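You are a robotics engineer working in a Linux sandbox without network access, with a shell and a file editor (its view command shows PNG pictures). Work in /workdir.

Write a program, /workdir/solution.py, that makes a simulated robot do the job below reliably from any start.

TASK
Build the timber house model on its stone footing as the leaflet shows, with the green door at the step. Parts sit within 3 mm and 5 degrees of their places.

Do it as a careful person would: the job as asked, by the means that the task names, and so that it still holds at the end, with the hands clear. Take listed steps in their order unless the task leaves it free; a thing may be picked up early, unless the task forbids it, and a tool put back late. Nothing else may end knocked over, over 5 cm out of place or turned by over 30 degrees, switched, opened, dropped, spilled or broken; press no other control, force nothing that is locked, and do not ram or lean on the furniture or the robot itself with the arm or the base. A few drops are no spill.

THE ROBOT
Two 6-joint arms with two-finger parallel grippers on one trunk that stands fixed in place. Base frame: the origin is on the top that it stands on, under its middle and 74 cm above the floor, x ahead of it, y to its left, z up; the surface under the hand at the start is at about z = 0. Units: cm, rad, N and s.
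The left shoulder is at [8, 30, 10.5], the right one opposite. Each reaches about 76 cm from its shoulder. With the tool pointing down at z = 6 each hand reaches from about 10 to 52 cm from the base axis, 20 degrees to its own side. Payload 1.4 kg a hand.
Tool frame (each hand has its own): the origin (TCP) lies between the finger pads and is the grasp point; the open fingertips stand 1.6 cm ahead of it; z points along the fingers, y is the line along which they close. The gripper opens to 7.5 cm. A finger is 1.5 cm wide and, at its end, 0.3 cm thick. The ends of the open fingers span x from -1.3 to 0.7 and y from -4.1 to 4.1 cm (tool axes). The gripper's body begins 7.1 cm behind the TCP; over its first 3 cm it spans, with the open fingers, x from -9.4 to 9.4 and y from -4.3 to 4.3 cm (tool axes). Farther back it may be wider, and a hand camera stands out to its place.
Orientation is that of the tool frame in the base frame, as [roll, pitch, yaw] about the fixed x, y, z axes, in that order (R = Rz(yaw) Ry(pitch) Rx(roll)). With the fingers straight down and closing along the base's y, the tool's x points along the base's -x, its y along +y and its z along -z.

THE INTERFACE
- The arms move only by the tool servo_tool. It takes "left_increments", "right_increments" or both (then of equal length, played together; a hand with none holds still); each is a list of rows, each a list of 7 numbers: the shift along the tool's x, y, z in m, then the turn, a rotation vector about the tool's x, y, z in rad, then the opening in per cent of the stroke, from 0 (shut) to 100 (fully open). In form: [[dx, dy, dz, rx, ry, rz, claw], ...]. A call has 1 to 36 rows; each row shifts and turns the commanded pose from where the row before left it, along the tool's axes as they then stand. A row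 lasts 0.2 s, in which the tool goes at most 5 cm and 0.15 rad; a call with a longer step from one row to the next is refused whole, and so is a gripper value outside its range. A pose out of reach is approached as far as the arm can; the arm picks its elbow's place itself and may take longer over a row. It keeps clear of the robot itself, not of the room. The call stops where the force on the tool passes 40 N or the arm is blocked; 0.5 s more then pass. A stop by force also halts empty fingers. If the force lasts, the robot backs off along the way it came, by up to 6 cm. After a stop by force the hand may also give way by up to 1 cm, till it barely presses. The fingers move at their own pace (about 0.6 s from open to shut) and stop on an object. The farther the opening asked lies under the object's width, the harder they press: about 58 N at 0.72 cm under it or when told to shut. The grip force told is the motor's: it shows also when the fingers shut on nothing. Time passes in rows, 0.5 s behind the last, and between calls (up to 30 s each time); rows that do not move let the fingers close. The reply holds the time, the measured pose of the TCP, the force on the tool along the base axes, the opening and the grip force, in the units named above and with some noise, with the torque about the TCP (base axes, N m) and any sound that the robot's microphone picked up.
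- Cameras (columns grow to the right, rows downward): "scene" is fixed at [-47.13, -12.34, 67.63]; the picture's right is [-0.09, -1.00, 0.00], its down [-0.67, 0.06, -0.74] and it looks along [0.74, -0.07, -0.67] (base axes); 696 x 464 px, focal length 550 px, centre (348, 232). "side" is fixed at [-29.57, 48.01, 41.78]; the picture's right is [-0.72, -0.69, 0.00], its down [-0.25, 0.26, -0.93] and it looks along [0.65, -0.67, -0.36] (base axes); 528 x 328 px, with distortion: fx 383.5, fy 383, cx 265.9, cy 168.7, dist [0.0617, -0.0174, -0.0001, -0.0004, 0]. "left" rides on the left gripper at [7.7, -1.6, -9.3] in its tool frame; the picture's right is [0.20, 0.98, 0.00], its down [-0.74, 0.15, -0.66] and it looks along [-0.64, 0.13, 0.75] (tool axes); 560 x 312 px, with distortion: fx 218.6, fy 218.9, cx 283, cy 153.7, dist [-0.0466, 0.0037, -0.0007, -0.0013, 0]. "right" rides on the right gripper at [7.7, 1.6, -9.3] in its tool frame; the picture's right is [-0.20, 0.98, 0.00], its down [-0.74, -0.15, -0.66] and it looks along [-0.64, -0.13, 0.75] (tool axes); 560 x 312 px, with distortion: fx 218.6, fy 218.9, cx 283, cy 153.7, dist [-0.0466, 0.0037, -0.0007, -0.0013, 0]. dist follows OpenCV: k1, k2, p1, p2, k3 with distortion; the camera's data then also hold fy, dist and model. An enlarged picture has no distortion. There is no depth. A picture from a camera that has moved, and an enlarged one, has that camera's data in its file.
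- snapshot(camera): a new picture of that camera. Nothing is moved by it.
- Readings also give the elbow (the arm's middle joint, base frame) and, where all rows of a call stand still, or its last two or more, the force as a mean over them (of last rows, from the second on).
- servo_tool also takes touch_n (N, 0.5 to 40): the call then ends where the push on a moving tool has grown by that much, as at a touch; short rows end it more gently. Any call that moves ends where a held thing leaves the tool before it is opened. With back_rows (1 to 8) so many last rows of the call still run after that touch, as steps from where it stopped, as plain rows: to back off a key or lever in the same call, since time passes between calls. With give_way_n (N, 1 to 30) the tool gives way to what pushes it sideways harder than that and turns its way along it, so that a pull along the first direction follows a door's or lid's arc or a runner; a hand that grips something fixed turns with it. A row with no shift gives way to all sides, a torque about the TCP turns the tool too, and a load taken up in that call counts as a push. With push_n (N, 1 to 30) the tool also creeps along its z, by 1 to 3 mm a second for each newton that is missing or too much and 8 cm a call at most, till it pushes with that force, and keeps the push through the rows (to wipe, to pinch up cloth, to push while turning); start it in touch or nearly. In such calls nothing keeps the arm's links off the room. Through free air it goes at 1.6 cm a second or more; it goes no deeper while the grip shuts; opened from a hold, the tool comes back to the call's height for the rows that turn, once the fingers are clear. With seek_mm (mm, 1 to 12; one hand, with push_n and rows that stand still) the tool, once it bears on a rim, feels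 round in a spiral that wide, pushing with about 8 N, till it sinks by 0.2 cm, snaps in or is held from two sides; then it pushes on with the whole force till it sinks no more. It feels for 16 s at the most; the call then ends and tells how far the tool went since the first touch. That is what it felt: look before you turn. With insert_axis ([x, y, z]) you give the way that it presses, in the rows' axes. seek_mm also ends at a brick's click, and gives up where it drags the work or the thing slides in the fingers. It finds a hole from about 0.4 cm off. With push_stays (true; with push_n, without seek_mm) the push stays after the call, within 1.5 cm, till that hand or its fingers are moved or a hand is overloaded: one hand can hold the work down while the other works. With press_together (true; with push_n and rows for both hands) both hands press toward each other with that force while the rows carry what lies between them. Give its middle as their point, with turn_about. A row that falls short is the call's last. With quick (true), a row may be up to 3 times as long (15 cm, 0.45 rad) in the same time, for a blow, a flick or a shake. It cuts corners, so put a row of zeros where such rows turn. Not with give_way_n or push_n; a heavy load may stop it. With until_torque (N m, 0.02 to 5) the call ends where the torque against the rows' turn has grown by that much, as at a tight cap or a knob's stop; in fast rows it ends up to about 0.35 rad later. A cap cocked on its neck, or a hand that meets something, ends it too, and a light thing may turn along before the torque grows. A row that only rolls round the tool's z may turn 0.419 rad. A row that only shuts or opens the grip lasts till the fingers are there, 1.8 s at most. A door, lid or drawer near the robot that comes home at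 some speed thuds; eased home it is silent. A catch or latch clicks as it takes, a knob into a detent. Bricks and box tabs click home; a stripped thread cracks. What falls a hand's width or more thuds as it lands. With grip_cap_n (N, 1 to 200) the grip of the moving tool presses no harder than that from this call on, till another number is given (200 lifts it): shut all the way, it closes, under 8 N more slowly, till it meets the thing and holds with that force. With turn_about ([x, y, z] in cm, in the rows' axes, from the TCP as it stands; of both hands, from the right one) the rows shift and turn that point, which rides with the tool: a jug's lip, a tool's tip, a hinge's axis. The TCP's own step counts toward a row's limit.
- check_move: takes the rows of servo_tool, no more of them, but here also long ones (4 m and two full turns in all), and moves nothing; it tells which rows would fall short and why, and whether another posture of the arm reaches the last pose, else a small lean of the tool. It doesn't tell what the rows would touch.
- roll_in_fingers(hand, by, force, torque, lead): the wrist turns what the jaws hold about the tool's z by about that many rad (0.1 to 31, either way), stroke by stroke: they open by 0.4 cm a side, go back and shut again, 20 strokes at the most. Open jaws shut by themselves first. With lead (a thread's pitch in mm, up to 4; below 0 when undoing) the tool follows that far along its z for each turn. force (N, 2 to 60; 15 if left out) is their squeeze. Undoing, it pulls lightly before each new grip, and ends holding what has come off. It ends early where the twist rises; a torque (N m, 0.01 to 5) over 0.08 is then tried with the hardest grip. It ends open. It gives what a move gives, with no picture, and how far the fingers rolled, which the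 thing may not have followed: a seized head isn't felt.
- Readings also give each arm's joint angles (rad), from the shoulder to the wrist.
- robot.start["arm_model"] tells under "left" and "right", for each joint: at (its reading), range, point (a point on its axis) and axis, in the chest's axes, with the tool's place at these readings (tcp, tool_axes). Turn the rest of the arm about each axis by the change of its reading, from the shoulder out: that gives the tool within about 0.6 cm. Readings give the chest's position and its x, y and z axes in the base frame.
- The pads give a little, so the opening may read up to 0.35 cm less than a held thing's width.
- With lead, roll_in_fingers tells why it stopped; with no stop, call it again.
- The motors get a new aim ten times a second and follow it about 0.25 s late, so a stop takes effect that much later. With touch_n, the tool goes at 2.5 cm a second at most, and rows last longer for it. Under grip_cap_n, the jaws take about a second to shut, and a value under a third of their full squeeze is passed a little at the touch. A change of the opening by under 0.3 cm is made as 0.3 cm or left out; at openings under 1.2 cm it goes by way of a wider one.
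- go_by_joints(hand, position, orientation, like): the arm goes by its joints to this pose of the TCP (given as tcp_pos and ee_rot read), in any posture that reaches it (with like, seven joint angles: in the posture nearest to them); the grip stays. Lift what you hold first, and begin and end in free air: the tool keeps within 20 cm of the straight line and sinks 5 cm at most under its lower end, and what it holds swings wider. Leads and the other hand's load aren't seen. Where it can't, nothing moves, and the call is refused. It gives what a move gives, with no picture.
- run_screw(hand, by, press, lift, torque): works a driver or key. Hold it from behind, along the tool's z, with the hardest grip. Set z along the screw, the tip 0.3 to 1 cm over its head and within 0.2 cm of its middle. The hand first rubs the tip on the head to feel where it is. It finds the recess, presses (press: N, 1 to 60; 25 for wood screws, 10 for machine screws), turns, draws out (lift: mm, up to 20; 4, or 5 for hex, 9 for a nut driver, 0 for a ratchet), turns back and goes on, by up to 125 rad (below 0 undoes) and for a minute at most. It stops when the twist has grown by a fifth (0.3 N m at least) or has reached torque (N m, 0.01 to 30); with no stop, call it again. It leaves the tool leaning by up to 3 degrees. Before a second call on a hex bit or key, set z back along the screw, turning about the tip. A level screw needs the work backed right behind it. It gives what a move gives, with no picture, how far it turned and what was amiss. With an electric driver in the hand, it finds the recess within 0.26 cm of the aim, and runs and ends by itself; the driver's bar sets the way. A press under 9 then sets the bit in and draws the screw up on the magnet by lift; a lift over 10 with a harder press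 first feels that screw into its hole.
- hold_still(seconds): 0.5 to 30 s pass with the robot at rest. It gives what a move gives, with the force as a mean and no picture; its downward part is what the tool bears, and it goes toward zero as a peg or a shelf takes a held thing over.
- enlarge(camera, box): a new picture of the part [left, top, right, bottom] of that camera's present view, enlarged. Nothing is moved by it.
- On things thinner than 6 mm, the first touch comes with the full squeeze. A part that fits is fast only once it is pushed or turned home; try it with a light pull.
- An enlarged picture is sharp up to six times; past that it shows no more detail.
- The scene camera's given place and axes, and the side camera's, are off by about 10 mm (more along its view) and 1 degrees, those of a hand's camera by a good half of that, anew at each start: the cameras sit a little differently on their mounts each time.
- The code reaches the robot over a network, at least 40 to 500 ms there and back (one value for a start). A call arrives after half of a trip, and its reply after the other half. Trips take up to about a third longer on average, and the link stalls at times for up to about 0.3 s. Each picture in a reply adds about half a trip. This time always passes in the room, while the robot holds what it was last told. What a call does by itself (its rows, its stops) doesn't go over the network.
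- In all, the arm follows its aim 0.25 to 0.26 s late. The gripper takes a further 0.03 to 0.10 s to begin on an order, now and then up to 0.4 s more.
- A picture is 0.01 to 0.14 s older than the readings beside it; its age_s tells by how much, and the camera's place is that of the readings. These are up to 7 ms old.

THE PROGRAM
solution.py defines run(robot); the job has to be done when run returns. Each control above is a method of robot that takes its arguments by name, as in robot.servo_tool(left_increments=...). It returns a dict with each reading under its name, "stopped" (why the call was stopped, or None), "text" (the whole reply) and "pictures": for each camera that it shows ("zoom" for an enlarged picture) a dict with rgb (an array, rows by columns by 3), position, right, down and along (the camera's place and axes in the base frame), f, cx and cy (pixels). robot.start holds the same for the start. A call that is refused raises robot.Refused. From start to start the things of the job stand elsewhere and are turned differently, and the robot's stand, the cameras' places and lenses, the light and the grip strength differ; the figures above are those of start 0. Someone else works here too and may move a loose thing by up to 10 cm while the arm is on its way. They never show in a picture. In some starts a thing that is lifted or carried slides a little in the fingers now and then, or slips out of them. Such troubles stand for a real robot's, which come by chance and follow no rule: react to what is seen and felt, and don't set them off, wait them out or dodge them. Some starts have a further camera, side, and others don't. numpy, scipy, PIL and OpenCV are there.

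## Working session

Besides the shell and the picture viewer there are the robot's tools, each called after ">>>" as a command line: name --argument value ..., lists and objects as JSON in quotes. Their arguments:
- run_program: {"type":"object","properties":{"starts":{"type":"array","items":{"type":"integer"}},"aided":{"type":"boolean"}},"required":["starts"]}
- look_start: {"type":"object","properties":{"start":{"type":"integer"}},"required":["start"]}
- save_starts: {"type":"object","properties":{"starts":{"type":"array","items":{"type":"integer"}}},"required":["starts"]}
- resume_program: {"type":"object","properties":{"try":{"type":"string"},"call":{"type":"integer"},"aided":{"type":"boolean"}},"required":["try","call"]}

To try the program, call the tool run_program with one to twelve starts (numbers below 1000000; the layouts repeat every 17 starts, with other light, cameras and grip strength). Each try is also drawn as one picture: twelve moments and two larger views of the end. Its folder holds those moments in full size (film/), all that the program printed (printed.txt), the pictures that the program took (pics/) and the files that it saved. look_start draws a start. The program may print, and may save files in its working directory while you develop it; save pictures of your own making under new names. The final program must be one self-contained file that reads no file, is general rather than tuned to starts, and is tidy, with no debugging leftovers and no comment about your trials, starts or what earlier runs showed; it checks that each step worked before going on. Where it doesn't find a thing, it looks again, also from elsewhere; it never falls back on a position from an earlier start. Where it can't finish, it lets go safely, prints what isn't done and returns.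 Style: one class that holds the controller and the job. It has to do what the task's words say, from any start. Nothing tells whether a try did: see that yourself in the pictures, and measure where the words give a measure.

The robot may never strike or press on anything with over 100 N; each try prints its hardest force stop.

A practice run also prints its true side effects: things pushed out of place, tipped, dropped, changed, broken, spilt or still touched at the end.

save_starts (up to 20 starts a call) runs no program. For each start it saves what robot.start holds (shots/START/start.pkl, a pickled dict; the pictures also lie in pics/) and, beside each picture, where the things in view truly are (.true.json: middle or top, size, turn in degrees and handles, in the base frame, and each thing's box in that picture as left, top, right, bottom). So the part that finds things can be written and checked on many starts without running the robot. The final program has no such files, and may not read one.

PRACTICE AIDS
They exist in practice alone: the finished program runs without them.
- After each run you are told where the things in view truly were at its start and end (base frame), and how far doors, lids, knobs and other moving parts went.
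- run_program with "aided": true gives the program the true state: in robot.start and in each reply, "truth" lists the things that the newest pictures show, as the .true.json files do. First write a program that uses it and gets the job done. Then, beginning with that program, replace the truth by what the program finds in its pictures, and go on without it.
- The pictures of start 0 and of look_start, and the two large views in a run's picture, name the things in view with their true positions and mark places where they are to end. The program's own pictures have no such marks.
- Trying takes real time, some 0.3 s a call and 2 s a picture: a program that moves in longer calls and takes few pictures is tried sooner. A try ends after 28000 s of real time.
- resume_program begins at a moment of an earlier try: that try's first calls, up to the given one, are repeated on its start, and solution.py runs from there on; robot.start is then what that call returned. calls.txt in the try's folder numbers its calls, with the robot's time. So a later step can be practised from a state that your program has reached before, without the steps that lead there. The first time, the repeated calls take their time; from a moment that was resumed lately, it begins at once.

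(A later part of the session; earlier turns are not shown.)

>>> run_program --starts '[51,52,55,56,57,58,60,61,62,63,64,67]' --aided false

```text
start 51: the program ran to its end; ended at 741 s after 382 calls; force stops 0; side effects: none; picture: runs/025_start51/film.png
truly, at the start (base frame, cm): stone footing middle [26.8, -14.1, 1.3], turned -40.0 degrees; corner post middle [10.8, -15.2, 4.9], turned -28.0 degrees; corner post middle [-7.4, -19.5, 1.0], turned -59.0 degrees; corner post middle [7.3, -8.6, 4.9], turned -19.0 degrees; corner post middle [-8.7, -7.5, 4.9], turned 81.0 degrees; window wall middle [10.4, 6.6, 3.9], turned 48.0 degrees; end wall middle [14.5, 3.0, 3.9], turned 48.0 degrees; end wall middle [6.3, 10.3, 3.9], turned 48.0 degrees; door wall middle [2.2, 13.9, 3.9], turned 48.0 degrees; wall plate middle [28.9, -37.5, 0.5], turned -29.0 degrees; wall plate middle [21.3, -38.1, 0.5], turned -46.0 degrees; gable middle [43.3, -21.4, 2.3], turned -50.0 degrees; gable middle [48.3, -27.3, 2.3], turned -39.0 degrees; ridge beam middle [40.3, -34.9, 2.6], turned -48.0 degrees; roof middle [67.1, -28.9, 3.2], turned -39.0 degrees; chimney middle [44.1, -47.4, 1.5], turned -79.0 degrees
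truly, at the end (base frame, cm): stone footing middle [26.8, -14.1, 1.3], turned -40.0 degrees; corner post middle [5.8, -16.1, 1.0], turned -92.0 degrees; corner post middle [-7.4, -19.5, 1.0], turned -59.0 degrees; corner post middle [24.8, -7.1, 5.7], turned -130.0 degrees; corner post middle [34.0, -14.9, 5.7], turned 140.0 degrees; window wall middle [10.4, 6.6, 3.9], turned 48.0 degrees; end wall middle [14.5, 3.0, 3.9], turned 48.0 degrees; end wall middle [6.3, 10.3, 3.9], turned 48.0 degrees; door wall middle [2.2, 13.9, 3.9], turned 48.0 degrees; wall plate middle [28.9, -37.5, 0.5], turned -29.0 degrees; wall plate middle [21.3, -38.1, 0.5], turned -46.0 degrees; gable middle [43.3, -21.4, 2.3], turned -50.0 degrees; gable middle [48.3, -27.3, 2.3], turned -39.0 degrees; ridge beam middle [40.3, -34.9, 2.6], turned -48.0 degrees; roof middle [67.1, -28.9, 3.2], turned -39.0 degrees; chimney middle [44.1, -47.4, 1.5], turned -79.0 degrees
Not in place: post, post, window wall, end wall, end wall, door wall, plate, plate, gable, gable, ridge beam, roof, chimney END troubles 13 call 382 clock 741 cpu 255

start 52: the program ran to its end; ended at 2088 s after 1096 calls; force stops 0; side effects: none; picture: runs/025_start52/film.png
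truly, at the start (base frame, cm): stone footing middle [39.0, 16.9, 1.3], turned -84.0 degrees; corner post middle [19.9, 22.0, 4.9], turned -87.0 degrees; corner post middle [16.4, 36.2, 4.9], turned -14.0 degrees; corner post middle [23.6, 40.5, 4.9], turned -120.0 degrees; corner post middle [28.9, 56.3, 4.9], turned 4.0 degrees; window wall middle [35.9, 37.7, 3.9], turned -25.0 degrees; end wall middle [33.6, 32.7, 3.9], turned -25.0 degrees; end wall middle [38.2, 42.7, 3.9], turned -25.0 degrees; door wall middle [40.6, 47.7, 3.9], turned -25.0 degrees; wall plate middle [13.9, 3.0, 0.5], turned -104.0 degrees; wall plate middle [21.9, -12.1, 0.5], turned -90.0 degrees; gable middle [37.8, 0.1, 2.3], turned -90.0 degrees; gable middle [37.3, -6.6, 2.3], turned -115.0 degrees; ridge beam middle [29.5, -8.0, 2.6], turned -90.0 degrees; roof middle [44.4, -20.6, 3.2], turned -88.0 degrees; chimney middle [26.6, -24.2, 1.5], turned -78.0 degrees
truly, at the end (base frame, cm): stone footing middle [39.0, 16.9, 1.3], turned -84.0 degrees; corner post middle [43.6, 11.3, 5.7], turned 95.0 degrees; corner post middle [35.7, 10.5, 5.7], turned 6.0 degrees; corner post middle [42.4, 23.3, 5.7], turned -174.0 degrees; corner post middle [34.5, 22.5, 5.7], turned -84.0 degrees; window wall middle [43.1, 17.3, 5.3], turned -84.0 degrees; end wall middle [38.5, 22.9, 5.3], turned 6.0 degrees; end wall middle [39.7, 11.0, 5.3], turned 6.0 degrees; door wall middle [35.1, 16.5, 5.3], turned -84.0 degrees; wall plate middle [43.1, 17.3, 9.1], turned 96.0 degrees; wall plate middle [35.1, 16.5, 9.1], turned -84.0 degrees; gable middle [38.5, 22.9, 11.9], turned -84.0 degrees; gable middle [39.7, 11.0, 11.9], turned -84.0 degrees; ridge beam middle [39.2, 16.9, 15.0], turned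 -84.0 degrees; roof middle [39.1, 16.8, 13.0], turned -84.0 degrees; chimney middle [39.1, 16.8, 17.7], turned 6.0 degrees
The house is built. END troubles 0 call 1096 clock 2087 cpu 446

start 55: the program ran to its end; ended at 430 s after 190 calls; force stops 0; side effects: none; picture: runs/025_start55/film.png
truly, at the start (base frame, cm): stone footing middle [37.5, 13.5, 1.3], turned -88.0 degrees; corner post middle [24.6, 28.9, 4.9], turned -124.0 degrees; corner post middle [17.3, 37.4, 4.9], turned 30.0 degrees; corner post middle [16.5, 42.1, 4.9], turned -61.0 degrees; corner post middle [13.7, 48.5, 4.9], turned 32.0 degrees; window wall middle [36.3, 41.1, 3.9], turned -1.0 degrees; end wall middle [36.2, 35.6, 3.9], turned -1.0 degrees; end wall middle [36.4, 46.6, 3.9], turned -1.0 degrees; door wall middle [36.5, 52.1, 3.9], turned -1.0 degrees; wall plate middle [16.8, -9.1, 0.5], turned -54.0 degrees; wall plate middle [26.4, -9.8, 0.5], turned -90.0 degrees; gable middle [39.3, 0.2, 2.3], turned -89.0 degrees; gable middle [42.5, -10.4, 2.3], turned -87.0 degrees; ridge beam middle [32.3, -10.8, 2.6], turned -74.0 degrees; roof middle [48.1, -23.8, 3.2], turned -77.0 degrees; chimney middle [17.7, -21.9, 1.5], turned -89.0 degrees
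truly, at the end (base frame, cm): stone footing middle [37.5, 13.5, 1.3], turned -88.0 degrees; corner post middle [24.6, 28.9, 4.9], turned -124.0 degrees; corner post middle [17.3, 37.4, 4.9], turned 30.0 degrees; corner post middle [16.5, 42.1, 4.9], turned -61.0 degrees; corner post middle [13.7, 48.5, 4.9], turned 32.0 degrees; window wall middle [36.3, 41.1, 3.9], turned -1.0 degrees; end wall middle [36.2, 35.6, 3.9], turned -1.0 degrees; end wall middle [36.4, 46.6, 3.9], turned -1.0 degrees; door wall middle [36.5, 52.1, 3.9], turned -1.0 degrees; wall plate middle [16.8, -9.1, 0.5], turned -54.0 degrees; wall plate middle [26.4, -9.8, 0.5], turned -90.0 degrees; gable middle [39.3, 0.2, 2.3], turned -89.0 degrees; gable middle [42.5, -10.4, 2.3], turned -87.0 degrees; ridge beam middle [32.3, -10.8, 2.6], turned -74.0 degrees; roof middle [48.1, -23.8, 3.2], turned -77.0 degrees; chimney middle [17.7, -21.9, 1.5], turned -89.0 degrees
Not in place: post, post, post, post, window wall, end wall, end wall, door wall, plate, plate, gable, gable, ridge beam, roof, chimney END troubles 1 call 190 clock 430 cpu 205

start 56: the program ran to its end; ended at 1598 s after 969 calls; force stops 0; side effects: none; picture: runs/025_start56/film.png
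truly, at the start (base frame, cm): stone footing middle [35.6, 12.7, 1.3], turned -93.0 degrees; corner post middle [20.6, 30.3, 4.9], turned -70.0 degrees; corner post middle [35.2, 26.2, 4.9], turned 18.0 degrees; corner post middle [26.2, 39.1, 4.9], turned -106.0 degrees; corner post middle [27.9, 56.0, 4.9], turned 17.0 degrees; window wall middle [37.8, 41.6, 3.9], turned -8.0 degrees; end wall middle [37.1, 36.1, 3.9], turned -8.0 degrees; end wall middle [38.5, 47.0, 3.9], turned -8.0 degrees; door wall middle [39.3, 52.5, 3.9], turned -8.0 degrees; wall plate middle [20.1, 5.9, 0.5], turned -93.0 degrees; wall plate middle [24.7, -8.0, 0.5], turned -90.0 degrees; gable middle [38.8, -1.6, 2.3], turned -99.0 degrees; gable middle [40.5, -6.5, 2.3], turned -90.0 degrees; ridge beam middle [28.8, -9.8, 2.6], turned -84.0 degrees; roof middle [48.9, -20.4, 3.2], turned -102.0 degrees; chimney middle [28.4, -22.3, 1.5], turned -79.0 degrees
truly, at the end (base frame, cm): stone footing middle [35.6, 12.7, 1.3], turned -93.0 degrees; corner post middle [32.0, 18.9, 5.7], turned -93.0 degrees; corner post middle [39.3, 6.4, 5.7], turned 86.0 degrees; corner post middle [40.0, 18.4, 5.7], turned 176.0 degrees; corner post middle [31.2, 6.9, 5.7], turned -4.0 degrees; window wall middle [39.6, 12.5, 5.3], turned -93.0 degrees; end wall middle [36.1, 18.7, 5.3], turned -4.0 degrees; end wall middle [35.3, 6.6, 5.3], turned -4.0 degrees; door wall middle [31.7, 12.9, 5.3], turned -94.0 degrees; wall plate middle [39.6, 12.4, 9.1], turned 86.0 degrees; wall plate middle [31.6, 12.9, 9.1], turned -94.0 degrees; gable middle [36.0, 18.7, 11.9], turned -94.0 degrees; gable middle [35.3, 6.7, 11.9], turned -94.0 degrees; ridge beam middle [35.7, 12.7, 15.0], turned -94.0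 degrees; roof middle [48.9, -20.4, 3.2], turned -102.0 degrees; chimney middle [28.4, -22.3, 1.5], turned -79.0 degrees
Not in place: post, roof, chimney END troubles 10 call 969 clock 1598 cpu 439

start 57: the program ran to its end; ended at 1374 s after 1007 calls; force stops 0; side effects: none; picture: runs/025_start57/film.png
truly, at the start (base frame, cm): stone footing middle [38.3, 15.4, 1.3], turned -111.0 degrees; corner post middle [17.1, 23.7, 4.9], turned -99.0 degrees; corner post middle [24.3, 38.1, 4.9], turned 26.0 degrees; corner post middle [31.1, 43.1, 4.9], turned -125.0 degrees; corner post middle [31.8, 55.0, 4.9], turned 25.0 degrees; window wall middle [42.7, 37.1, 3.9], turned 14.0 degrees; end wall middle [44.0, 31.7, 3.9], turned 14.0 degrees; end wall middle [41.4, 42.4, 3.9], turned 14.0 degrees; door wall middle [40.1, 47.8, 3.9], turned 14.0 degrees; wall plate middle [15.4, -9.9, 0.5], turned -68.0 degrees; wall plate middle [25.1, -10.1, 0.5], turned -95.0 degrees; gable middle [38.6, -0.4, 2.3], turned -94.0 degrees; gable middle [39.4, -7.4, 2.3], turned -83.0 degrees; ridge beam middle [28.9, -8.5, 2.6], turned -90.0 degrees; roof middle [42.6, -22.2, 3.2], turned -112.0 degrees; chimney middle [29.1, -26.9, 1.5], turned -125.0 degrees
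truly, at the end (base frame, cm): stone footing middle [38.3, 15.4, 1.3], turned -111.0 degrees; corner post middle [32.4, 11.3, 5.7], turned -20.0 degrees; corner post middle [39.8, 8.4, 5.7], turned 68.0 degrees; corner post middle [44.2, 19.5, 5.7], turned 159.0 degrees; corner post middle [36.8, 22.5, 5.7], turned -111.0 degrees; window wall middle [42.0, 13.9, 5.3], turned -112.0 degrees; end wall middle [36.1, 9.9, 5.3], turned -21.0 degrees; end wall middle [40.5, 21.0, 5.3], turned -22.0 degrees; door wall middle [34.6, 16.9, 5.3], turned -112.0 degrees; wall plate middle [42.0, 14.0, 9.1], turned 69.0 degrees; wall plate middle [34.6, 16.8, 9.1], turned -111.0 degrees; gable middle [40.5, 21.0, 11.9], turned -111.0 degrees; gable middle [36.1, 9.8, 11.9], turned -111.0 degrees; ridge beam middle [38.3, 15.4, 15.0], turned -112.0 degrees; roof middle [38.3, 15.4, 13.0], turned -111.0 degrees; chimney middle [38.2, 15.4, 17.7], turned -111.0 degrees
The house is built. END troubles 0 call 1007 clock 1374 cpu 344

start 58: the program ran to its end; ended at 209 s after 87 calls; force stops 1, the hardest at 44 N; side effects: none; picture: runs/025_start58/film.png
truly, at the start (base frame, cm): stone footing middle [33.9, 15.8, 1.3], turned -86.0 degrees; corner post middle [19.5, 28.4, 4.9], turned -54.0 degrees; corner post middle [29.3, 43.5, 4.9], turned -26.0 degrees; corner post middle [20.9, 41.5, 4.9], turned -93.0 degrees; corner post middle [26.1, 54.1, 4.9], turned 8.0 degrees; window wall middle [38.8, 42.7, 3.9], turned 4.0 degrees; end wall middle [39.1, 37.2, 3.9], turned 4.0 degrees; end wall middle [38.4, 48.2, 3.9], turned 4.0 degrees; door wall middle [38.0, 53.7, 3.9], turned 4.0 degrees; wall plate middle [19.7, -0.2, 0.5], turned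 -90.0 degrees; wall plate middle [24.4, -7.2, 0.5], turned -89.0 degrees; gable middle [41.2, -0.6, 2.3], turned -95.0 degrees; gable middle [41.1, -6.7, 2.3], turned -86.0 degrees; ridge beam middle [31.0, -9.5, 2.6], turned -83.0 degrees; roof middle [44.8, -21.5, 3.2], turned -73.0 degrees; chimney middle [30.2, -26.3, 1.5], turned -75.0 degrees
truly, at the end (base frame, cm): stone footing middle [33.9, 15.8, 1.3], turned -86.0 degrees; corner post middle [19.5, 28.4, 4.9], turned -54.0 degrees; corner post middle [29.3, 43.5, 4.9], turned -26.0 degrees; corner post middle [20.9, 41.5, 4.9], turned -93.0 degrees; corner post middle [26.1, 54.1, 4.9], turned 8.0 degrees; window wall middle [38.8, 42.7, 3.9], turned 4.0 degrees; end wall middle [39.1, 37.2, 3.9], turned 4.0 degrees; end wall middle [38.4, 48.2, 3.9], turned 4.0 degrees; door wall middle [38.0, 53.7, 3.9], turned 4.0 degrees; wall plate middle [19.7, -0.2, 0.5], turned -90.0 degrees; wall plate middle [24.4, -7.2, 0.5], turned -89.0 degrees; gable middle [41.2, -0.6, 2.3], turned -95.0 degrees; gable middle [41.1, -6.7, 2.3], turned -86.0 degrees; ridge beam middle [31.0, -9.5, 2.6], turned -83.0 degrees; roof middle [44.8, -21.5, 3.2], turned -73.0 degrees; chimney middle [30.2, -26.3, 1.5], turned -75.0 degrees
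Not in place: post, post, post, post, window wall, end wall, end wall, door wall, plate, plate, gable, gable, ridge beam, roof, chimney END troubles 1 call 87 clock 209 cpu 126

start 60: the program ran to its end; ended at 1484 s after 984 calls; force stops 0; side effects: none; picture: runs/025_start60/film.png
truly, at the start (base frame, cm): stone footing middle [35.6, 14.9, 1.3], turned -67.0 degrees; corner post middle [14.5, 21.9, 4.9], turned -68.0 degrees; corner post middle [28.5, 30.8, 4.9], turned -6.0 degrees; corner post middle [18.7, 36.5, 4.9], turned -128.0 degrees; corner post middle [28.1, 51.6, 4.9], turned -23.0 degrees; window wall middle [36.3, 42.9, 3.9], turned -6.0 degrees; end wall middle [35.7, 37.4, 3.9], turned -6.0 degrees; end wall middle [36.9, 48.3, 3.9], turned -6.0 degrees; door wall middle [37.5, 53.8, 3.9], turned -6.0 degrees; wall plate middle [18.3, -0.7, 0.5], turned -78.0 degrees; wall plate middle [24.4, -7.1, 0.5], turned -96.0 degrees; gable middle [41.3, -1.3, 2.3], turned -103.0 degrees; gable middle [37.5, -7.0, 2.3], turned -91.0 degrees; ridge beam middle [29.5, -8.0, 2.6], turned -90.0 degrees; roof middle [50.3, -23.9, 3.2], turned -112.0 degrees; chimney middle [30.4, -23.7, 1.5], turned -129.0 degrees
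truly, at the end (base frame, cm): stone footing middle [35.6, 14.9, 1.3], turned -67.0 degrees; corner post middle [34.3, 7.8, 5.7], turned 25.0 degrees; corner post middle [41.7, 11.0, 5.7], turned 114.0 degrees; corner post middle [36.9, 22.1, 5.7], turned -157.0 degrees; corner post middle [29.5, 18.9, 5.7], turned -66.0 degrees; window wall middle [39.3, 16.5, 5.3], turned -67.0 degrees; end wall middle [33.2, 20.5, 5.3], turned 23.0 degrees; end wall middle [38.0, 9.4, 5.3], turned 23.0 degrees; door wall middle [31.9, 13.3, 5.3], turned -67.0 degrees; wall plate middle [39.3, 16.5, 9.1], turned -67.0 degrees; wall plate middle [31.9, 13.3, 9.1], turned -67.0 degrees; gable middle [33.2, 20.5, 11.9], turned -67.0 degrees; gable middle [38.0, 9.4, 11.9], turned -67.0 degrees; ridge beam middle [35.6, 14.9, 15.0], turned -66.0 degrees; roof middle [35.6, 15.0, 13.0], turned -67.0 degrees; chimney middle [35.7, 14.9, 17.7], turned -156.0 degrees
The house is built. END troubles 1 call 984 clock 1484 cpu 440

start 61: the program ran to its end; ended at 1832 s after 1239 calls; force stops 0; side effects: none; picture: runs/025_start61/film.png
truly, at the start (base frame, cm): stone footing middle [36.2, 15.8, 1.3], turned -56.0 degrees; corner post middle [29.0, 33.2, 4.9], turned -80.0 degrees; corner post middle [23.0, 34.8, 4.9], turned -15.0 degrees; corner post middle [28.6, 41.6, 4.9], turned -60.0 degrees; corner post middle [13.0, 47.0, 4.9], turned -27.0 degrees; window wall middle [37.3, 42.2, 3.9], turned 2.0 degrees; end wall middle [37.5, 36.7, 3.9], turned 2.0 degrees; end wall middle [37.2, 47.7, 3.9], turned 2.0 degrees; door wall middle [37.0, 53.2, 3.9], turned 2.0 degrees; wall plate middle [15.0, -0.6, 0.5], turned -104.0 degrees; wall plate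 middle [22.4, -6.7, 0.5], turned -101.0 degrees; gable middle [37.9, -2.3, 2.3], turned -90.0 degrees; gable middle [37.7, -8.6, 2.3], turned -90.0 degrees; ridge beam middle [28.7, -9.2, 2.6], turned -85.0 degrees; roof middle [46.9, -23.2, 3.2], turned -66.0 degrees; chimney middle [18.0, -22.6, 1.5], turned -118.0 degrees
truly, at the end (base frame, cm): stone footing middle [36.2, 15.8, 1.3], turned -56.0 degrees; corner post middle [42.8, 13.0, 5.7], turned 124.0 degrees; corner post middle [36.2, 23.0, 5.7], turned -147.0 degrees; corner post middle [29.6, 18.6, 5.7], turned -56.0 degrees; corner post middle [36.2, 8.6, 5.7], turned 34.0 degrees; window wall middle [39.5, 18.0, 5.3], turned -57.0 degrees; end wall middle [32.9, 20.8, 5.3], turned 34.0 degrees; end wall middle [39.5, 10.8, 5.3], turned 34.0 degrees; door wall middle [32.9, 13.6, 5.3], turned -57.0 degrees; wall plate middle [39.6, 18.0, 9.1], turned -57.0 degrees; wall plate middle [32.8, 13.6, 9.1], turned -57.0 degrees; gable middle [32.9, 20.8, 11.9], turned -56.0 degrees; gable middle [39.5, 10.8, 11.9], turned -56.0 degrees; ridge beam middle [36.2, 15.8, 15.0], turned -57.0 degrees; roof middle [36.2, 15.8, 13.0], turned -57.0 degrees; chimney middle [36.2, 15.8, 17.7], turned -56.0 degrees
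The house is built. END troubles 3 call 1239 clock 1832 cpu 486

start 62: the program ran to its end; ended at 2012 s after 1241 calls; force stops 0; side effects: none; picture: runs/025_start62/film.png
truly, at the start (base frame, cm): stone footing middle [39.2, 13.1, 1.3], turned -100.0 degrees; corner post middle [19.1, 17.6, 4.9], turned -65.0 degrees; corner post middle [21.0, 26.0, 4.9], turned -19.0 degrees; corner post middle [25.7, 30.3, 4.9], turned -64.0 degrees; corner post middle [12.8, 35.6, 4.9], turned 0.0 degrees; window wall middle [38.3, 38.4, 3.9], turned -8.0 degrees; end wall middle [37.5, 32.9, 3.9], turned -8.0 degrees; end wall middle [39.1, 43.8, 3.9], turned -8.0 degrees; door wall middle [39.9, 49.3, 3.9], turned -8.0 degrees; wall plate middle [17.6, -8.0, 0.5], turned -97.0 degrees; wall plate middle [24.7, -13.7, 0.5], turned -90.0 degrees; gable middle [38.9, -1.2, 2.3], turned -91.0 degrees; gable middle [37.5, -6.3, 2.3], turned -105.0 degrees; ridge beam middle [28.8, -12.7, 2.6], turned -89.0 degrees; roof middle [48.5, -24.0, 3.2], turned -80.0 degrees; chimney middle [36.2, -27.2, 1.5], turned -60.0 degrees
truly, at the end (base frame, cm): stone footing middle [39.2, 13.1, 1.3], turned -100.0 degrees; corner post middle [36.3, 19.8, 5.7], turned -100.0 degrees; corner post middle [42.0, 6.5, 5.7], turned 80.0 degrees; corner post middle [44.2, 18.3, 5.7], turned 170.0 degrees; corner post middle [34.1, 8.0, 5.7], turned -10.0 degrees; window wall middle [43.0, 12.4, 5.3], turned -101.0 degrees; end wall middle [40.2, 19.1, 5.3], turned -10.0 degrees; end wall middle [38.1, 7.3, 5.3], turned -10.0 degrees; door wall middle [35.2, 13.9, 5.3], turned -100.0 degrees; wall plate middle [43.1, 12.4, 9.1], turned 80.0 degrees; wall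 plate middle [35.2, 13.8, 9.1], turned 80.0 degrees; gable middle [40.2, 19.1, 11.9], turned -101.0 degrees; gable middle [38.0, 7.2, 11.9], turned -100.0 degrees; ridge beam middle [39.1, 13.1, 15.0], turned -101.0 degrees; roof middle [39.1, 13.1, 13.0], turned -101.0 degrees; chimney middle [39.2, 13.2, 17.7], turned 79.0 degrees
The house is built. END troubles 3 call 1241 clock 2012 cpu 569

start 63: the program ran to its end; ended at 1877 s after 1182 calls; force stops 0; side effects: none; picture: runs/025_start63/film.png
truly, at the start (base frame, cm): stone footing middle [40.8, 14.6, 1.3], turned -95.0 degrees; corner post middle [27.6, 23.8, 4.9], turned -66.0 degrees; corner post middle [28.0, 32.3, 4.9], turned 0.0 degrees; corner post middle [17.9, 43.6, 4.9], turned -122.0 degrees; corner post middle [14.6, 50.6, 4.9], turned 13.0 degrees; window wall middle [41.4, 39.4, 3.9], turned 32.0 degrees; end wall middle [44.3, 34.7, 3.9], turned 32.0 degrees; end wall middle [38.5, 44.0, 3.9], turned 32.0 degrees; door wall middle [35.6, 48.7, 3.9], turned 32.0 degrees; wall plate middle [11.3, -2.9, 0.5], turned -87.0 degrees; wall plate middle [21.4, -0.7, 0.5], turned -56.0 degrees; gable middle [43.7, -0.8, 2.3], turned -82.0 degrees; gable middle [42.3, -8.0, 2.3], turned -97.0 degrees; ridge beam middle [31.8, -8.1, 2.6], turned -87.0 degrees; roof middle [48.7, -21.4, 3.2], turned -97.0 degrees; chimney middle [16.6, -14.6, 1.5], turned -101.0 degrees
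truly, at the end (base frame, cm): stone footing middle [40.8, 14.6, 1.3], turned -95.0 degrees; corner post middle [45.3, 20.2, 5.7], turned 175.0 degrees; corner post middle [44.2, 8.3, 5.7], turned 85.0 degrees; corner post middle [36.3, 9.0, 5.7], turned -5.0 degrees; corner post middle [37.4, 20.9, 5.7], turned -95.0 degrees; window wall middle [44.7, 14.3, 5.3], turned -95.0 degrees; end wall middle [40.3, 8.7, 5.3], turned -5.0 degrees; end wall middle [41.3, 20.5, 5.3], turned -6.0 degrees; door wall middle [36.8, 14.9, 5.3], turned -95.0 degrees; wall plate middle [44.8, 14.2, 9.1], turned 85.0 degrees; gable middle [41.3, 20.6, 11.9], turned -95.0 degrees; gable middle [40.2, 8.7, 11.9], turned -95.0 degrees; ridge beam middle [40.7, 14.6, 15.0], turned -95.0 degrees; roof middle [40.8, 14.6, 13.0], turned -95.0 degrees; chimney middle [40.8, 14.6, 17.7], turned -5.0 degrees; wall holder middle [40.0, 41.7, 1.1], turned -59.0 degrees
The house is built. END troubles 2 call 1182 clock 1877 cpu 540

start 64: the program ran to its end; ended at 1882 s after 1243 calls; force stops 0; side effects: none; picture: runs/025_start64/film.png
truly, at the start (base frame, cm): stone footing middle [37.9, 17.7, 1.3], turned -98.0 degrees; corner post middle [23.1, 25.1, 4.9], turned -96.0 degrees; corner post middle [20.8, 31.6, 4.9], turned -15.0 degrees; corner post middle [27.4, 46.5, 4.9], turned -97.0 degrees; corner post middle [20.8, 38.2, 4.9], turned -10.0 degrees; window wall middle [39.1, 42.2, 3.9], turned -2.0 degrees; end wall middle [38.9, 36.7, 3.9], turned -2.0 degrees; end wall middle [39.3, 47.7, 3.9], turned -2.0 degrees; door wall middle [39.5, 53.2, 3.9], turned -2.0 degrees; wall plate middle [18.3, -13.1, 0.5], turned -89.0 degrees; wall plate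 middle [26.3, -6.4, 0.5], turned -82.0 degrees; gable middle [40.9, -0.2, 2.3], turned -84.0 degrees; gable middle [39.0, -6.0, 2.3], turned -105.0 degrees; ridge beam middle [30.7, -4.7, 2.6], turned -90.0 degrees; roof middle [45.7, -20.5, 3.2], turned -87.0 degrees; chimney middle [32.7, -25.9, 1.5], turned -124.0 degrees
truly, at the end (base frame, cm): stone footing middle [37.9, 17.7, 1.3], turned -98.0 degrees; corner post middle [41.0, 11.2, 5.7], turned 82.0 degrees; corner post middle [33.1, 12.3, 5.7], turned -9.0 degrees; corner post middle [42.7, 23.0, 5.7], turned 171.0 degrees; corner post middle [34.8, 24.2, 5.7], turned -97.0 degrees; window wall middle [41.8, 17.2, 5.3], turned 82.0 degrees; end wall middle [38.8, 23.7, 5.3], turned -8.0 degrees; end wall middle [37.1, 11.7, 5.3], turned -8.0 degrees; door wall middle [34.0, 18.2, 5.3], turned -98.0 degrees; wall plate middle [41.9, 17.1, 9.1], turned -98.0 degrees; wall plate middle [34.0, 18.3, 9.1], turned -98.0 degrees; gable middle [38.7, 23.7, 11.9], turned -98.0 degrees; gable middle [37.1, 11.8, 11.9], turned -98.0 degrees; ridge beam middle [37.9, 17.7, 15.0], turned 82.0 degrees; roof middle [37.9, 17.8, 13.0], turned -98.0 degrees; chimney middle [37.9, 17.6, 17.7], turned -98.0 degrees
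The house is built. END troubles 0 call 1243 clock 1882 cpu 548

start 67: the program ran to its end; ended at 1878 s after 1274 calls; force stops 0; side effects: none; picture: runs/025_start67/film.png
truly, at the start (base frame, cm): stone footing middle [36.0, 14.1, 1.3], turned -83.0 degrees; corner post middle [29.5, 30.2, 4.9], turned -60.0 degrees; corner post middle [24.2, 30.7, 4.9], turned 15.0 degrees; corner post middle [19.2, 40.4, 4.9], turned -62.0 degrees; corner post middle [18.5, 53.1, 4.9], turned 9.0 degrees; window wall middle [41.1, 39.9, 3.9], turned 9.0 degrees; end wall middle [42.0, 34.4, 3.9], turned 9.0 degrees; end wall middle [40.3, 45.3, 3.9], turned 9.0 degrees; door wall middle [39.5, 50.7, 3.9], turned 9.0 degrees; wall plate middle [15.0, -7.0, 0.5], turned -72.0 degrees; wall plate middle [23.8, -7.1, 0.5], turned -88.0 degrees; gable middle [41.0, -1.9, 2.3], turned -91.0 degrees; gable middle [38.0, -8.0, 2.3], turned -79.0 degrees; ridge beam middle [28.9, -6.3, 2.6], turned -88.0 degrees; roof middle [43.2, -22.6, 3.2], turned -76.0 degrees; chimney middle [23.9, -18.5, 1.5], turned -113.0 degrees
truly, at the end (base frame, cm): stone footing middle [36.0, 14.1, 1.3], turned -83.0 degrees; corner post middle [39.3, 20.6, 5.7], turned -173.0 degrees; corner post middle [40.7, 8.6, 5.7], turned 96.0 degrees; corner post middle [32.7, 7.7, 5.7], turned 6.0 degrees; corner post middle [31.4, 19.6, 5.7], turned -83.0 degrees; window wall middle [40.1, 14.6, 5.3], turned -84.0 degrees; end wall middle [35.4, 20.1, 5.3], turned 7.0 degrees; end wall middle [36.7, 8.2, 5.3], turned 6.0 degrees; door wall middle [32.1, 13.6, 5.3], turned -84.0 degrees; wall plate middle [40.0, 14.6, 9.1], turned -84.0 degrees; wall plate middle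 [32.0, 13.6, 9.1], turned -84.0 degrees; gable middle [35.4, 20.0, 11.9], turned -84.0 degrees; gable middle [36.7, 8.1, 11.9], turned -84.0 degrees; ridge beam middle [36.0, 14.1, 15.0], turned -84.0 degrees; roof middle [36.0, 14.1, 13.0], turned -84.0 degrees; chimney middle [36.0, 14.1, 17.7], turned 6.0 degrees
The house is built. END troubles 4 call 1274 clock 1878 cpu 564
```

```bash
cd /workdir; for s in 58 55; do echo "--- $s"; tail -14 runs/025_start$s/log.txt | cut -c1-330; done; echo "--- 51"; ./lg 025_start51 190 | grep -E "PLAN|TROUBLE|REVIEW|CHECK|short|doubt|follow|TURNED|STOPPED|SOUND|picked|->|Stopped" | head -60
```

```text
--- 58
       [ 29.1 -25.4] (13.4, [(39.7, 0.79)])
          (13.5, [(40.7, 0.78)])
      [d1] 
   study post 2 27.1 0.97
      grooves [1.47 0.83]
      [d2] 
   study post 2 25.2 0.94
      grooves [1.45 1.19]
   STOPPED stopped in row 26 (right hand): the force on the tool passed its limit at 44 N (the readings are from after the stop); the commanded pose is now the measured one | clock: 201.7 ; left_tcp_pos: [29.43, 29.66, 34.49] ; left_ee_rot: [-3.095, 0.792, -3.095] ; left_force: [-0.1, 0.1, -0.9] ; left_wrist_torque: [0.0, 0.01, 
   short [-0.61 -0.14  1.64  1.32  0.57  1.81] [-0.74 -0.1   1.71  1.4   0.72  1.88] clock: 201.7
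left_tcp_pos: [29.43, 29.66, 34.49]
left_ee_rot: [-3.095, 0.792, -3
Stopped: the right arm was stopped: stopped in row 26 (right hand): the force on the tool passed its limit at 44 N (the readings are from after the stop); the commanded pose is now the measured one
Not in place: post, post, post, post, window wall, end wall, end wall, door wall, plate, plate, gable, gable, ridge beam, roof, chimney
--- 55
       [-18.8 -44.7] (-3.9, [(12.2, 0.13)])
       [ 8.4 41.1] (-15.1, [(35.1, 0.02)])
       [71.6 37.9] (-1.7, [(7.2, 0.22)])
chimney [(0.27, [88.4, 38.7]), (0.27, [-28.4, -49.9]), (0.27, [-10.8, -40.3]), (0.24, [-7.7, -47.0]), (0.23, [-9.3, -50.2]), (0.22, [18.7, -21.4]), (0.21, [-35.2, -52.7]), (0.21, [-18.8, -44.7])]
       [88.4 38.7] (0.6, [(1.4, 0.9)])
       [-28.4 -49.9] (-2.2, [(10.5, 0.24)])
       [-10.8 -40.3] (-1.5, [(11.5, 0.32)])
       [ -7.7 -47. ] (-1.3, [(3.0, 0.04)])
       [ -9.3 -50.2] (-1.4, [(3.7, 0.07)])
       [ 18.7 -21.4] (-13.9, [(100.2, 0.31)])
       [-35.2 -52.7] (-2.8, [(9.0, 0.14)])
       [-18.8 -44.7] (-4.0, [(11.4, 0.1)])
Stopped: not found: chimney
Not in place: post, post, post, post, window wall, end wall, end wall, door wall, plate, plate, gable, gable, ridge beam, roof, chimney
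--- 51
PLAN 15 post pick right 8.0 [ 7.5 -8.5  0. ] direct  
   picked -0.31 1.94 [0. 0. 1.] 
   STOPPED stopped in row 12 (right hand): the held thing left the tool; the commanded pose is now the measured one | clock: 287.6 ; left_tcp_pos: [28.32, 29.97, 34.17] ; left_ee_rot: [-3.10
   short [ 1.49 -0.25  2.03  1.29 -0.26 -1.24] [ 1.49 -0.25  2.02  1.3  -0.26 -1.24] clock: 287.6 
TROUBLE the right arm was stopped: stopped in row 12 (right hand): the held thing left the tool; the commanded pose is now the measured one 
REVIEW post [ 7.5 -8.6  6.4] 
   -> True [ 7.6 -8.5 -0. ] [-0.  0.  1.] 
PLAN 15 post pick right 8.0 [ 7.6 -8.5 -0. ] direct  
   picked -0.2 1.94 [0. 0. 1.] 
PLAN 15 post place right 3.8 [ 7.6 -8.6  6.7] direct  
PLAN 14 post pick right 7.7 [ 11.  -15.2   0. ] direct  
   picked -0.28 1.94 [0. 0. 1.] 
PLAN 14 post place right 3.9 [ 11.  -15.3   6.5] direct  
   STOPPED stopped in row 6 (right hand): the held thing left the tool; the commanded pose is now the measured one | clock: 436.7 ; left_tcp_pos: [28.42, 29.74, 34.14] ; left_ee_rot: [-3.105
   short [ 1.23 -0.35  2.09  1.37 -0.1  -0.84] [0.42 0.18 1.73 1.17 0.08 1.18] clock: 436.7 
TROUBLE the right arm was stopped: stopped in row 6 (right hand): the held thing left the tool; the commanded pose is now the measured one 
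REVIEW post [ 13.2 -15.2   6.8] 
   -> True [ 10.9 -15.6   1. ] [ 1. -0. -0.] 
PLAN 14 post pick right 2.9 [-8.4 -7.4 -0. ] [12. -6.  0.]  
TROUBLE the right arm has no free way 
PLAN 14 post pick right 2.8 [-8.4 -7.4 -0. ] [21. 12.  0.]  
   picked -0.02 1.94 [0. 0. 1.] 
PLAN 14 post place right -0.8 [-8.3 -7.6  6.2] [22. 12.  0.]  
PLAN 14 post pick right 7.7 [22.3 11.5  0. ] direct  
   picked -0.18 1.94 [0. 0. 1.] 
PLAN 14 post place right 3.9 [22.4 11.3  6.5] direct  
   doubt [('post', 33, 0.45)] 
   follow -0.1 (np.float64(10.3), array([ 0.65,  0.01,  2.22, -0.  ,  0.02,  0.  ])) [d50] 
PLAN 13 post pick left 2.2 [ -2.9 -17.1   1. ] [25. 23.  1.]  
   doubt [('post', 13, 0.04)] 
TROUBLE the post is not where it was 
REVIEW post [ -3. -17.   1.] 
   short [-1.74  0.71  0.92  1.17  0.43  0.78] [-1.74  0.85  0.46  1.48  0.43  0.77] clock: 709.9 
TROUBLE the left arm was stopped: it fell short 
   short [-1.74  0.71  0.91  1.17  0.43  0.78] [-1.74  0.82  0.49  1.47  0.43  0.78] clock: 712.5 
TROUBLE the left arm was stopped: it fell short 
   short [-1.74  0.71  0.91  1.17  0.43  0.78] [-1.74  0.82  0.49  1.47  0.43  0.78] clock: 715.1 
TROUBLE the left arm was stopped: it fell short 
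   short [-1.74  0.71  0.91  1.17  0.43  0.78] [-1.74  0.81  0.49  1.47  0.43  0.78] clock: 717.8 
TROUBLE the left arm was stopped: it fell short 
   short [-1.74  0.71  0.91  1.17  0.43  0.78] [-1.74  0.81  0.5   1.46  0.43  0.78] clock: 720.4 
TROUBLE the left arm was stopped: it fell short 
   short [-1.74  0.71  0.91  1.17  0.43  0.78] [-1.74  0.81  0.5   1.46  0.43  0.78] clock: 723.0 
TROUBLE the left arm was stopped: it fell short 
   short [-1.74  0.71  0.91  1.17  0.43  0.78] [-1.74  0.81  0.5   1.46  0.43  0.78] clock: 725.6 
TROUBLE the left arm was stopped: it fell short 
   short [-1.74  0.71  0.91  1.17  0.43  0.78] [-1.74  0.81  0.5   1.46  0.43  0.78] clock: 728.2 
TROUBLE the left arm was stopped: it fell short 
   short [-1.74  0.71  0.91  1.17  0.43  0.78] [-1.74  0.81  0.5   1.46  0.43  0.78] clock: 730.8 
TROUBLE the left arm was stopped: it fell short 
Stopped: the left arm was stopped: it fell short 
   short [-1.74  0.71  0.91  1.17  0.43  0.78] [-1.74  0.8   0.5   1.46  0.43  0.78] clock: 733.3 
```

```bash
cd /workdir && for s in 52 56 57 60 61 62 63 64 67; do echo "--- $s"; ./lg 025_start$s 150 | grep -E "TROUBLE|REVIEW|CHECK|short|follow|TURNED|STOPPED|SOUND|Stopped|HANDOVER" | uniq -c | head -24 | sed 's/np.float64//; s/array//; s/  */ /g'; done
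```

```text
--- 52
 1 follow 9.2 ((9.9), ([ 0.04, 0.04, -0.06, 0. , -0.01, 0. ])) [d10] 
 1 REVIEW leaflet [59.7 15.1 -0. ] 
 3 REVIEW leaflet [59.8 15.1 -0. ] 
 1 follow 5.3 ((5.7), ([ 0.03, 0.01, -0.02, 0. , 0. , -0. ])) [d102] 
 1 REVIEW leaflet [60.2 14.7 -0. ] 
 1 REVIEW post [42.3 22.6 0.8] 
 1 follow 1.5 ((2.7), ([-0.56, 0.03, 0.63, -0. , 0.17, 0. ])) [d205] 
--- 56
 1 follow 10.3 ((10.6), ([ 0.1 , 0. , -0.16, -0. , -0.02, -0.01])) [d13] 
 1 REVIEW leaflet [57.5 12.5 -0. ] 
 1 REVIEW post [21. 30. 0.] 
 1 REVIEW leaflet [57.6 12.5 -0. ] 
 1 follow 10.3 ((10.5), ([-0.1 , 0.02, 0.02, -0.01, -0.01, -0. ])) [d36] 
 1 follow 8.8 ((10.8), ([-0.01, -0.03, -0.1 , -0. , -0.01, -0. ])) [d47] 
 1 REVIEW leaflet [57.6 12.6 -0. ] 
 1 follow 1.2 ((1.6), ([-0.01, -0.01, -0.03, 0. , -0. , 0.01])) [d90] 
 1 REVIEW roof [ 49.5 -20.7 -0. ] 
 1 REVIEW post [40.9 18.2 0.9] 
 10 TROUBLE no grasp brings the post to its place 
 1 Stopped: no grasp brings the post to its place 
--- 57
 1 REVIEW leaflet [60.4 14.4 -0. ] 
 1 REVIEW leaflet [60.5 14.5 -0. ] 
 2 REVIEW leaflet [60.5 14.4 -0. ] 
 1 follow 1.2 ((8.0), ([ 0.18, -0. , 0.44, 0.01, -0. , -0. ])) [d64] 
 1 REVIEW leaflet [60.7 13.6 -0. ] 
 1 follow -8.1 ((11.3), ([ 0.35, -0. , 0.39, 0. , 0.05, -0. ])) [d147] 
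 1 REVIEW post [44.2 19.4 0.8] 
--- 60
 1 follow 3.8 ((4.1), ([-0.02, 0. , 0.01, -0. , 0. , -0. ])) [d11] 
 1 follow 6.2 ((7.0), ([-0.15, 0.02, -0.92, 0. , 0.01, -0. ])) [d15] 
 1 follow 5.6 ((6.5), ([-0.19, 0.02, -1.15, 0. , 0.01, -0. ])) [d17] 
 1 follow 3.0 ((3.1), ([ 0.05, -0.02, -0.04, -0. , -0. , 0. ])) [d24] 
 1 follow 5.9 ((7.1), ([-0.23, 0.01, -0.85, 0. , 0. , -0. ])) [d28] 
 1 follow 6.2 ((9.5), ([-0.33, 0. , -1.14, -0. , 0. , -0. ])) [d30] 
 1 follow 5.4 ((6.8), ([-0.26, 0.04, -0.83, 0.02, 0.06, -0.01])) [d40] 
 1 follow 5.1 ((7.3), ([-0.35, 0.07, -1.06, 0.03, 0.07, -0. ])) [d42] 
 1 follow 2.2 ((3.4), ([-0.01, 0.01, 0.01, 0. , 0.01, -0. ])) [d99] 
 1 REVIEW post [36.8 22.3 0.8] 
 1 REVIEW leaflet [59.5 18.4 0. ] 
 1 follow 1.5 ((1.5), ([-0.29, -0. , 0.43, 0. , -0.02, -0. ])) [d181] 
 1 follow 4.5 ((4.9), ([ 0.01, 0.01, -0. , 0. , -0.01, 0. ])) [d184] 
 1 follow 2.2 ((2.3), ([ 0.01, -0. , 0.01, 0. , -0.01, -0. ])) [d186] 
 1 follow -0.1 ((1.5), ([-0.08, 0. , 0.03, -0. , 0.12, 0. ])) [d188] 
 1 TROUBLE the chimney does not go in 
 1 follow 3.9 ((4.9), ([-0.02, -0. , 0.02, 0. , -0. , 0. ])) [d191] 
 1 follow 2.7 ((3.0), ([-0.01, -0. , 0.01, 0. , -0. , -0. ])) [d193] 
 1 follow 1.5 ((1.9), ([ 0. , 0.01, 0.04, 0. , -0.01, 0. ])) [d195] 
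 1 follow 0.4 [] [d197] 
--- 61
 1 STOPPED stopped in row 6 (left hand): the held thing left the tool; the commanded pose is now the measured one | clock: 522.5 ; left_tcp_pos: [19.7
 1 short [ 1.06 -0.24 1.97 1.23 -0.07 -1.09] [-0.47 0.52 1.26 1.21 0.05 0.49] clock: 522.5 
 1 TROUBLE the left arm was stopped: stopped in row 6 (left hand): the held thing left the tool; the commanded pose is now the measured one 
 1 REVIEW post [18.9 48.2 7.8] 
 1 follow 3.5 ((4.5), ([-0. , -0.01, -0.01, -0. , -0. , -0. ])) [d42] 
 1 follow 7.7 ((12.8), ([ 0.06, -0.02, -0.01, -0. , 0.01, -0.01])) [d45] 
 1 TROUBLE the end wall does not go in 
 1 REVIEW post [28.2 18.5 0.8] 
 1 follow 3.7 ((27.1), ([ 0.16, 0. , 0.37, -0. , -0. , -0. ])) [d104] 
 1 follow 1.1 ((2.1), ([ 0.02, 0.03, -0.01, 0.01, -0.01, 0. ])) [d110] 
 1 follow 2.4 ((2.6), ([ 0.02, 0.02, -0.02, 0. , 0. , -0. ])) [d124] 
 1 REVIEW post [34.8 22.9 0.8] 
 1 STOPPED stopped in row 6 (left hand): the held thing left the tool; the commanded pose is now the measured one | clock: 1647.2 ; left_tcp_pos: [46.
 1 short [-0.7 0.63 1. 0.54 0.42 0.14] [-0.19 -0.28 1.72 0.89 0.62 0.53] clock: 1647.2 
 1 TROUBLE the left arm was stopped: stopped in row 6 (left hand): the held thing left the tool; the commanded pose is now the measured one 
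 1 REVIEW roof [ 46.1 -13.4 12.1] 
--- 62
 1 follow 9.1 ((9.9), ([ 0.04, 0. , 0.01, 0. , -0.01, -0. ])) [d16] 
 1 follow 3.8 ((5.5), ([-0.12, 0.01, -0.98, 0. , -0. , 0. ])) [d18] 
 1 follow 3.3 ((4.2), ([-0.18, 0. , -1.12, 0. , 0.01, 0. ])) [d20] 
 1 REVIEW leaflet [60.3 10.1 -0. ] 
 1 follow 10.5 ((10.5), ([-0.02, -0.02, -0.08, -0.01, -0.01, -0. ])) [d26] 
 1 follow 3.1 ((3.7), ([ 0.01, -0.01, -0.06, 0. , 0. , 0. ])) [d30] 
 1 follow 2.3 ((3.7), ([-0.21, -0. , -0.77, 0. , 0. , 0. ])) [d32] 
 1 follow 1.8 ((2.6), ([-0.28, 0. , -0.95, 0. , 0. , 0. ])) [d34] 
 2 REVIEW leaflet [60.1 10. -0. ] 
 1 follow 1.7 ((1.8), ([ 0.01, 0.01, -0.02, 0. , 0. , -0. ])) [d101] 
 1 TROUBLE the plate is not where it was 
 1 REVIEW plate [ 24.5 -13.7 0. ] 
 1 TROUBLE the plate is not where it was 
 1 REVIEW plate [ 24.5 -13.6 0. ] 
 1 REVIEW post [43.6 18.7 0.8] 
 1 follow 2.6 ((3.1), ([ 0.07, 0.02, -0.04, 0.01, -0.01, 0. ])) [d249] 
 1 follow 2.0 ((2.1), ([ 0.02, -0. , -0. , 0. , -0. , -0.01])) [d252] 
 1 TROUBLE the chimney does not go in 
 1 follow 3.8 ((4.9), ([ 0.11, -0.03, -0.08, -0.01, -0. , 0. ])) [d256] 
 1 follow 3.3 ((5.3), ([ 0.12, -0.05, -0.1 , -0. , -0.01, 0. ])) [d258] 
 1 follow 4.7 ((5.8), ([ 0.08, -0.04, -0.05, -0. , -0. , 0. ])) [d260] 
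--- 63
 1 follow 8.6 ((10.6), ([-0.04, -0.02, -0.07, -0.02, -0.01, 0.01])) [d10] 
 1 follow 3.6 ((5.8), ([-0.19, -0. , -0.82, 0. , 0. , -0. ])) [d16] 
 1 follow 3.0 ((3.2), ([ 0.03, -0. , -0. , 0. , -0. , 0. ])) [d18] 
 1 REVIEW leaflet [60. 14.4 0. ] 
 1 REVIEW leaflet [59.8 14.4 0. ] 
 1 follow 5.7 ((14.4), ([ 0.21, -0.01, 0.45, -0. , 0.01, 0. ])) [d56] 
 1 follow 4.1 ((4.8), ([0.07, 0.03, 0.03, 0.01, 0. , 0. ])) [d75] 
 1 follow 4.5 ((3.7), ([ 0.02, 0. , 0. , 0. , -0. , 0. ])) [d89] 
 1 follow 2.5 ((2.9), ([ 0.02, 0.01, 0.01, -0. , -0. , -0. ])) [d118] 
 1 REVIEW post [44.6 20.1 0.8] 
 1 TROUBLE the roof is not where it was 
 1 REVIEW roof [ 48. -21.6 0. ] 
 2 REVIEW leaflet [59.8 14.4 -0. ] 
 1 follow -0.6 ((2.7), ([-0.61, -0.01, 0.39, -0. , 0.53, -0. ])) [d235] 
 1 follow -1.7 ((1.3), ([ 0.81, -0.02, -0.17, 0. , -0.54, -0. ])) [d237] 
 1 follow 3.9 ((4.2), ([-0. , 0.01, 0.03, -0. , 0. , 0.01])) [d239] 
 1 TROUBLE the chimney has slid in the fingers 
 1 follow 2.0 ((2.8), ([ 0.04, 0. , -0.04, -0. , -0.05, 0.01])) [d241] 
 1 follow 5.3 ((5.9), ([ 0.02, 0.01, -0.05, -0. , -0. , 0.01])) [d244] 
 1 follow 3.0 ((3.4), ([-0.03, 0. , 0.04, -0. , 0.01, 0. ])) [d246] 
 1 follow 0.3 ((1.6), ([-0.44, 0.01, 0.36, -0. , 0.25, 0. ])) [d248] 
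--- 64
 1 REVIEW leaflet [57.8 13.4 -0. ] 
 1 follow 9.8 ((11.2), ([ 0.04, -0. , -0.03, 0.01, -0.01, 0. ])) [d30] 
 1 follow 4.8 ((5.2), ([ 0.13, -0. , -0.95, -0. , 0.01, 0. ])) [d46] 
 1 follow 4.3 ((4.6), ([ 0.23, -0. , -1.12, -0. , -0. , 0.01])) [d48] 
 1 follow 3.6 ((4.0), ([ 0. , 0. , 0.03, -0. , 0. , 0. ])) [d75] 
 1 follow 3.0 ((2.8), ([ 0. , -0.01, 0.02, -0. , 0.01, 0.01])) [d82] 
 1 follow 3.8 ((4.0), ([-0. , -0.01, 0.02, -0. , 0.01, -0.01])) [d89] 
 1 REVIEW leaflet [57.6 13.3 -0. ] 
 1 REVIEW post [40.7 22.5 0.8] 
 1 REVIEW leaflet [57.9 13.6 -0. ] 
 2 REVIEW post [40.7 22.6 0.8] 
 1 follow 6.1 ((6.9), ([-0.02, 0. , -0.01, 0. , 0. , 0. ])) [d190] 
 1 follow 6.8 ((6.9), ([-0.01, 0.01, 0.03, 0. , 0. , 0. ])) [d192] 
 1 follow 7.0 ((7.6), ([ 0.02, -0. , -0.03, -0. , -0. , -0. ])) [d194] 
 1 follow 5.9 ((6.3), ([ 0.01, 0. , -0.02, -0. , -0. , 0. ])) [d196] 
 1 REVIEW leaflet [58. 13.2 0. ] 
 1 follow 2.1 ((2.5), ([-0.06, 0.01, 0.04, 0. , -0. , 0. ])) [d221] 
 1 follow 5.1 ((5.7), ([ 0.12, 0. , 0.09, -0. , 0. , -0.01])) [d224] 
 1 follow 3.2 ((4.5), ([ 0.01, -0.02, -0.03, -0. , 0. , 0. ])) [d226] 
 1 follow 5.0 ((5.6), ([-0.01, -0. , 0.01, 0. , -0. , 0. ])) [d228] 
 1 follow 5.9 ((5.6), ([ 0.02, -0.01, -0.02, -0. , -0. , -0. ])) [d230] 
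--- 67
 1 follow 0.1 ((11.9), ([-0.27, 0.02, -0.75, 0. , 0. , 0. ])) [d28] 
 1 TROUBLE the post has slid in the fingers 
 1 follow 2.6 ((13.1), ([ 0.24, -0.01, 0.84, 0. , -0.01, 0.01])) [d30] 
 1 TROUBLE the post has slid in the fingers 
 2 REVIEW leaflet [58.7 12.5 -0. ] 
 1 follow 5.4 ((5.7), ([-0.01, -0.01, 0.01, 0. , 0. , -0. ])) [d93] 
 1 follow 3.2 ((3.7), ([ 0. , 0. , 0.01, 0. , -0. , -0. ])) [d107] 
 1 REVIEW post [39.1 21.3 0.8] 
 1 follow -0.8 ((1.7), ([ 0.74, -0.04, -0.52, -0. , -0.32, -0. ])) [d227] 
 1 follow -0.2 ((1.9), ([-0.31, 0.02, 0.46, -0. , 0.1 , 0.01])) [d229] 
 1 follow -1.1 [] [d231] 
 1 follow -1.5 [] [d233] 
 1 follow -1.6 [] [d235] 
 1 TROUBLE the chimney does not go in 
 1 follow -0.3 ((3.2), ([-0.46, 0.02, 0.57, 0. , 0.26, 0. ])) [d237] 
 1 TROUBLE the chimney has slid in the fingers 
 1 follow 1.5 ((2.6), ([ 0.36, -0.02, -0.12, -0. , -0.24, 0. ])) [d240] 
 1 follow 4.0 ((4.3), ([ 0.03, -0.01, -0.04, 0. , -0. , -0. ])) [d243] 
 1 follow 3.8 ((4.0), ([-0., -0., 0., 0., -0., -0.])) [d245] 
 1 follow 3.6 ((3.7), ([-0. , -0.01, 0. , -0.01, -0. , -0. ])) [d247] 
 1 follow 3.2 ((3.5), ([-0.02, 0. , 0.01, -0.01, 0.01, 0. ])) [d249] 
```

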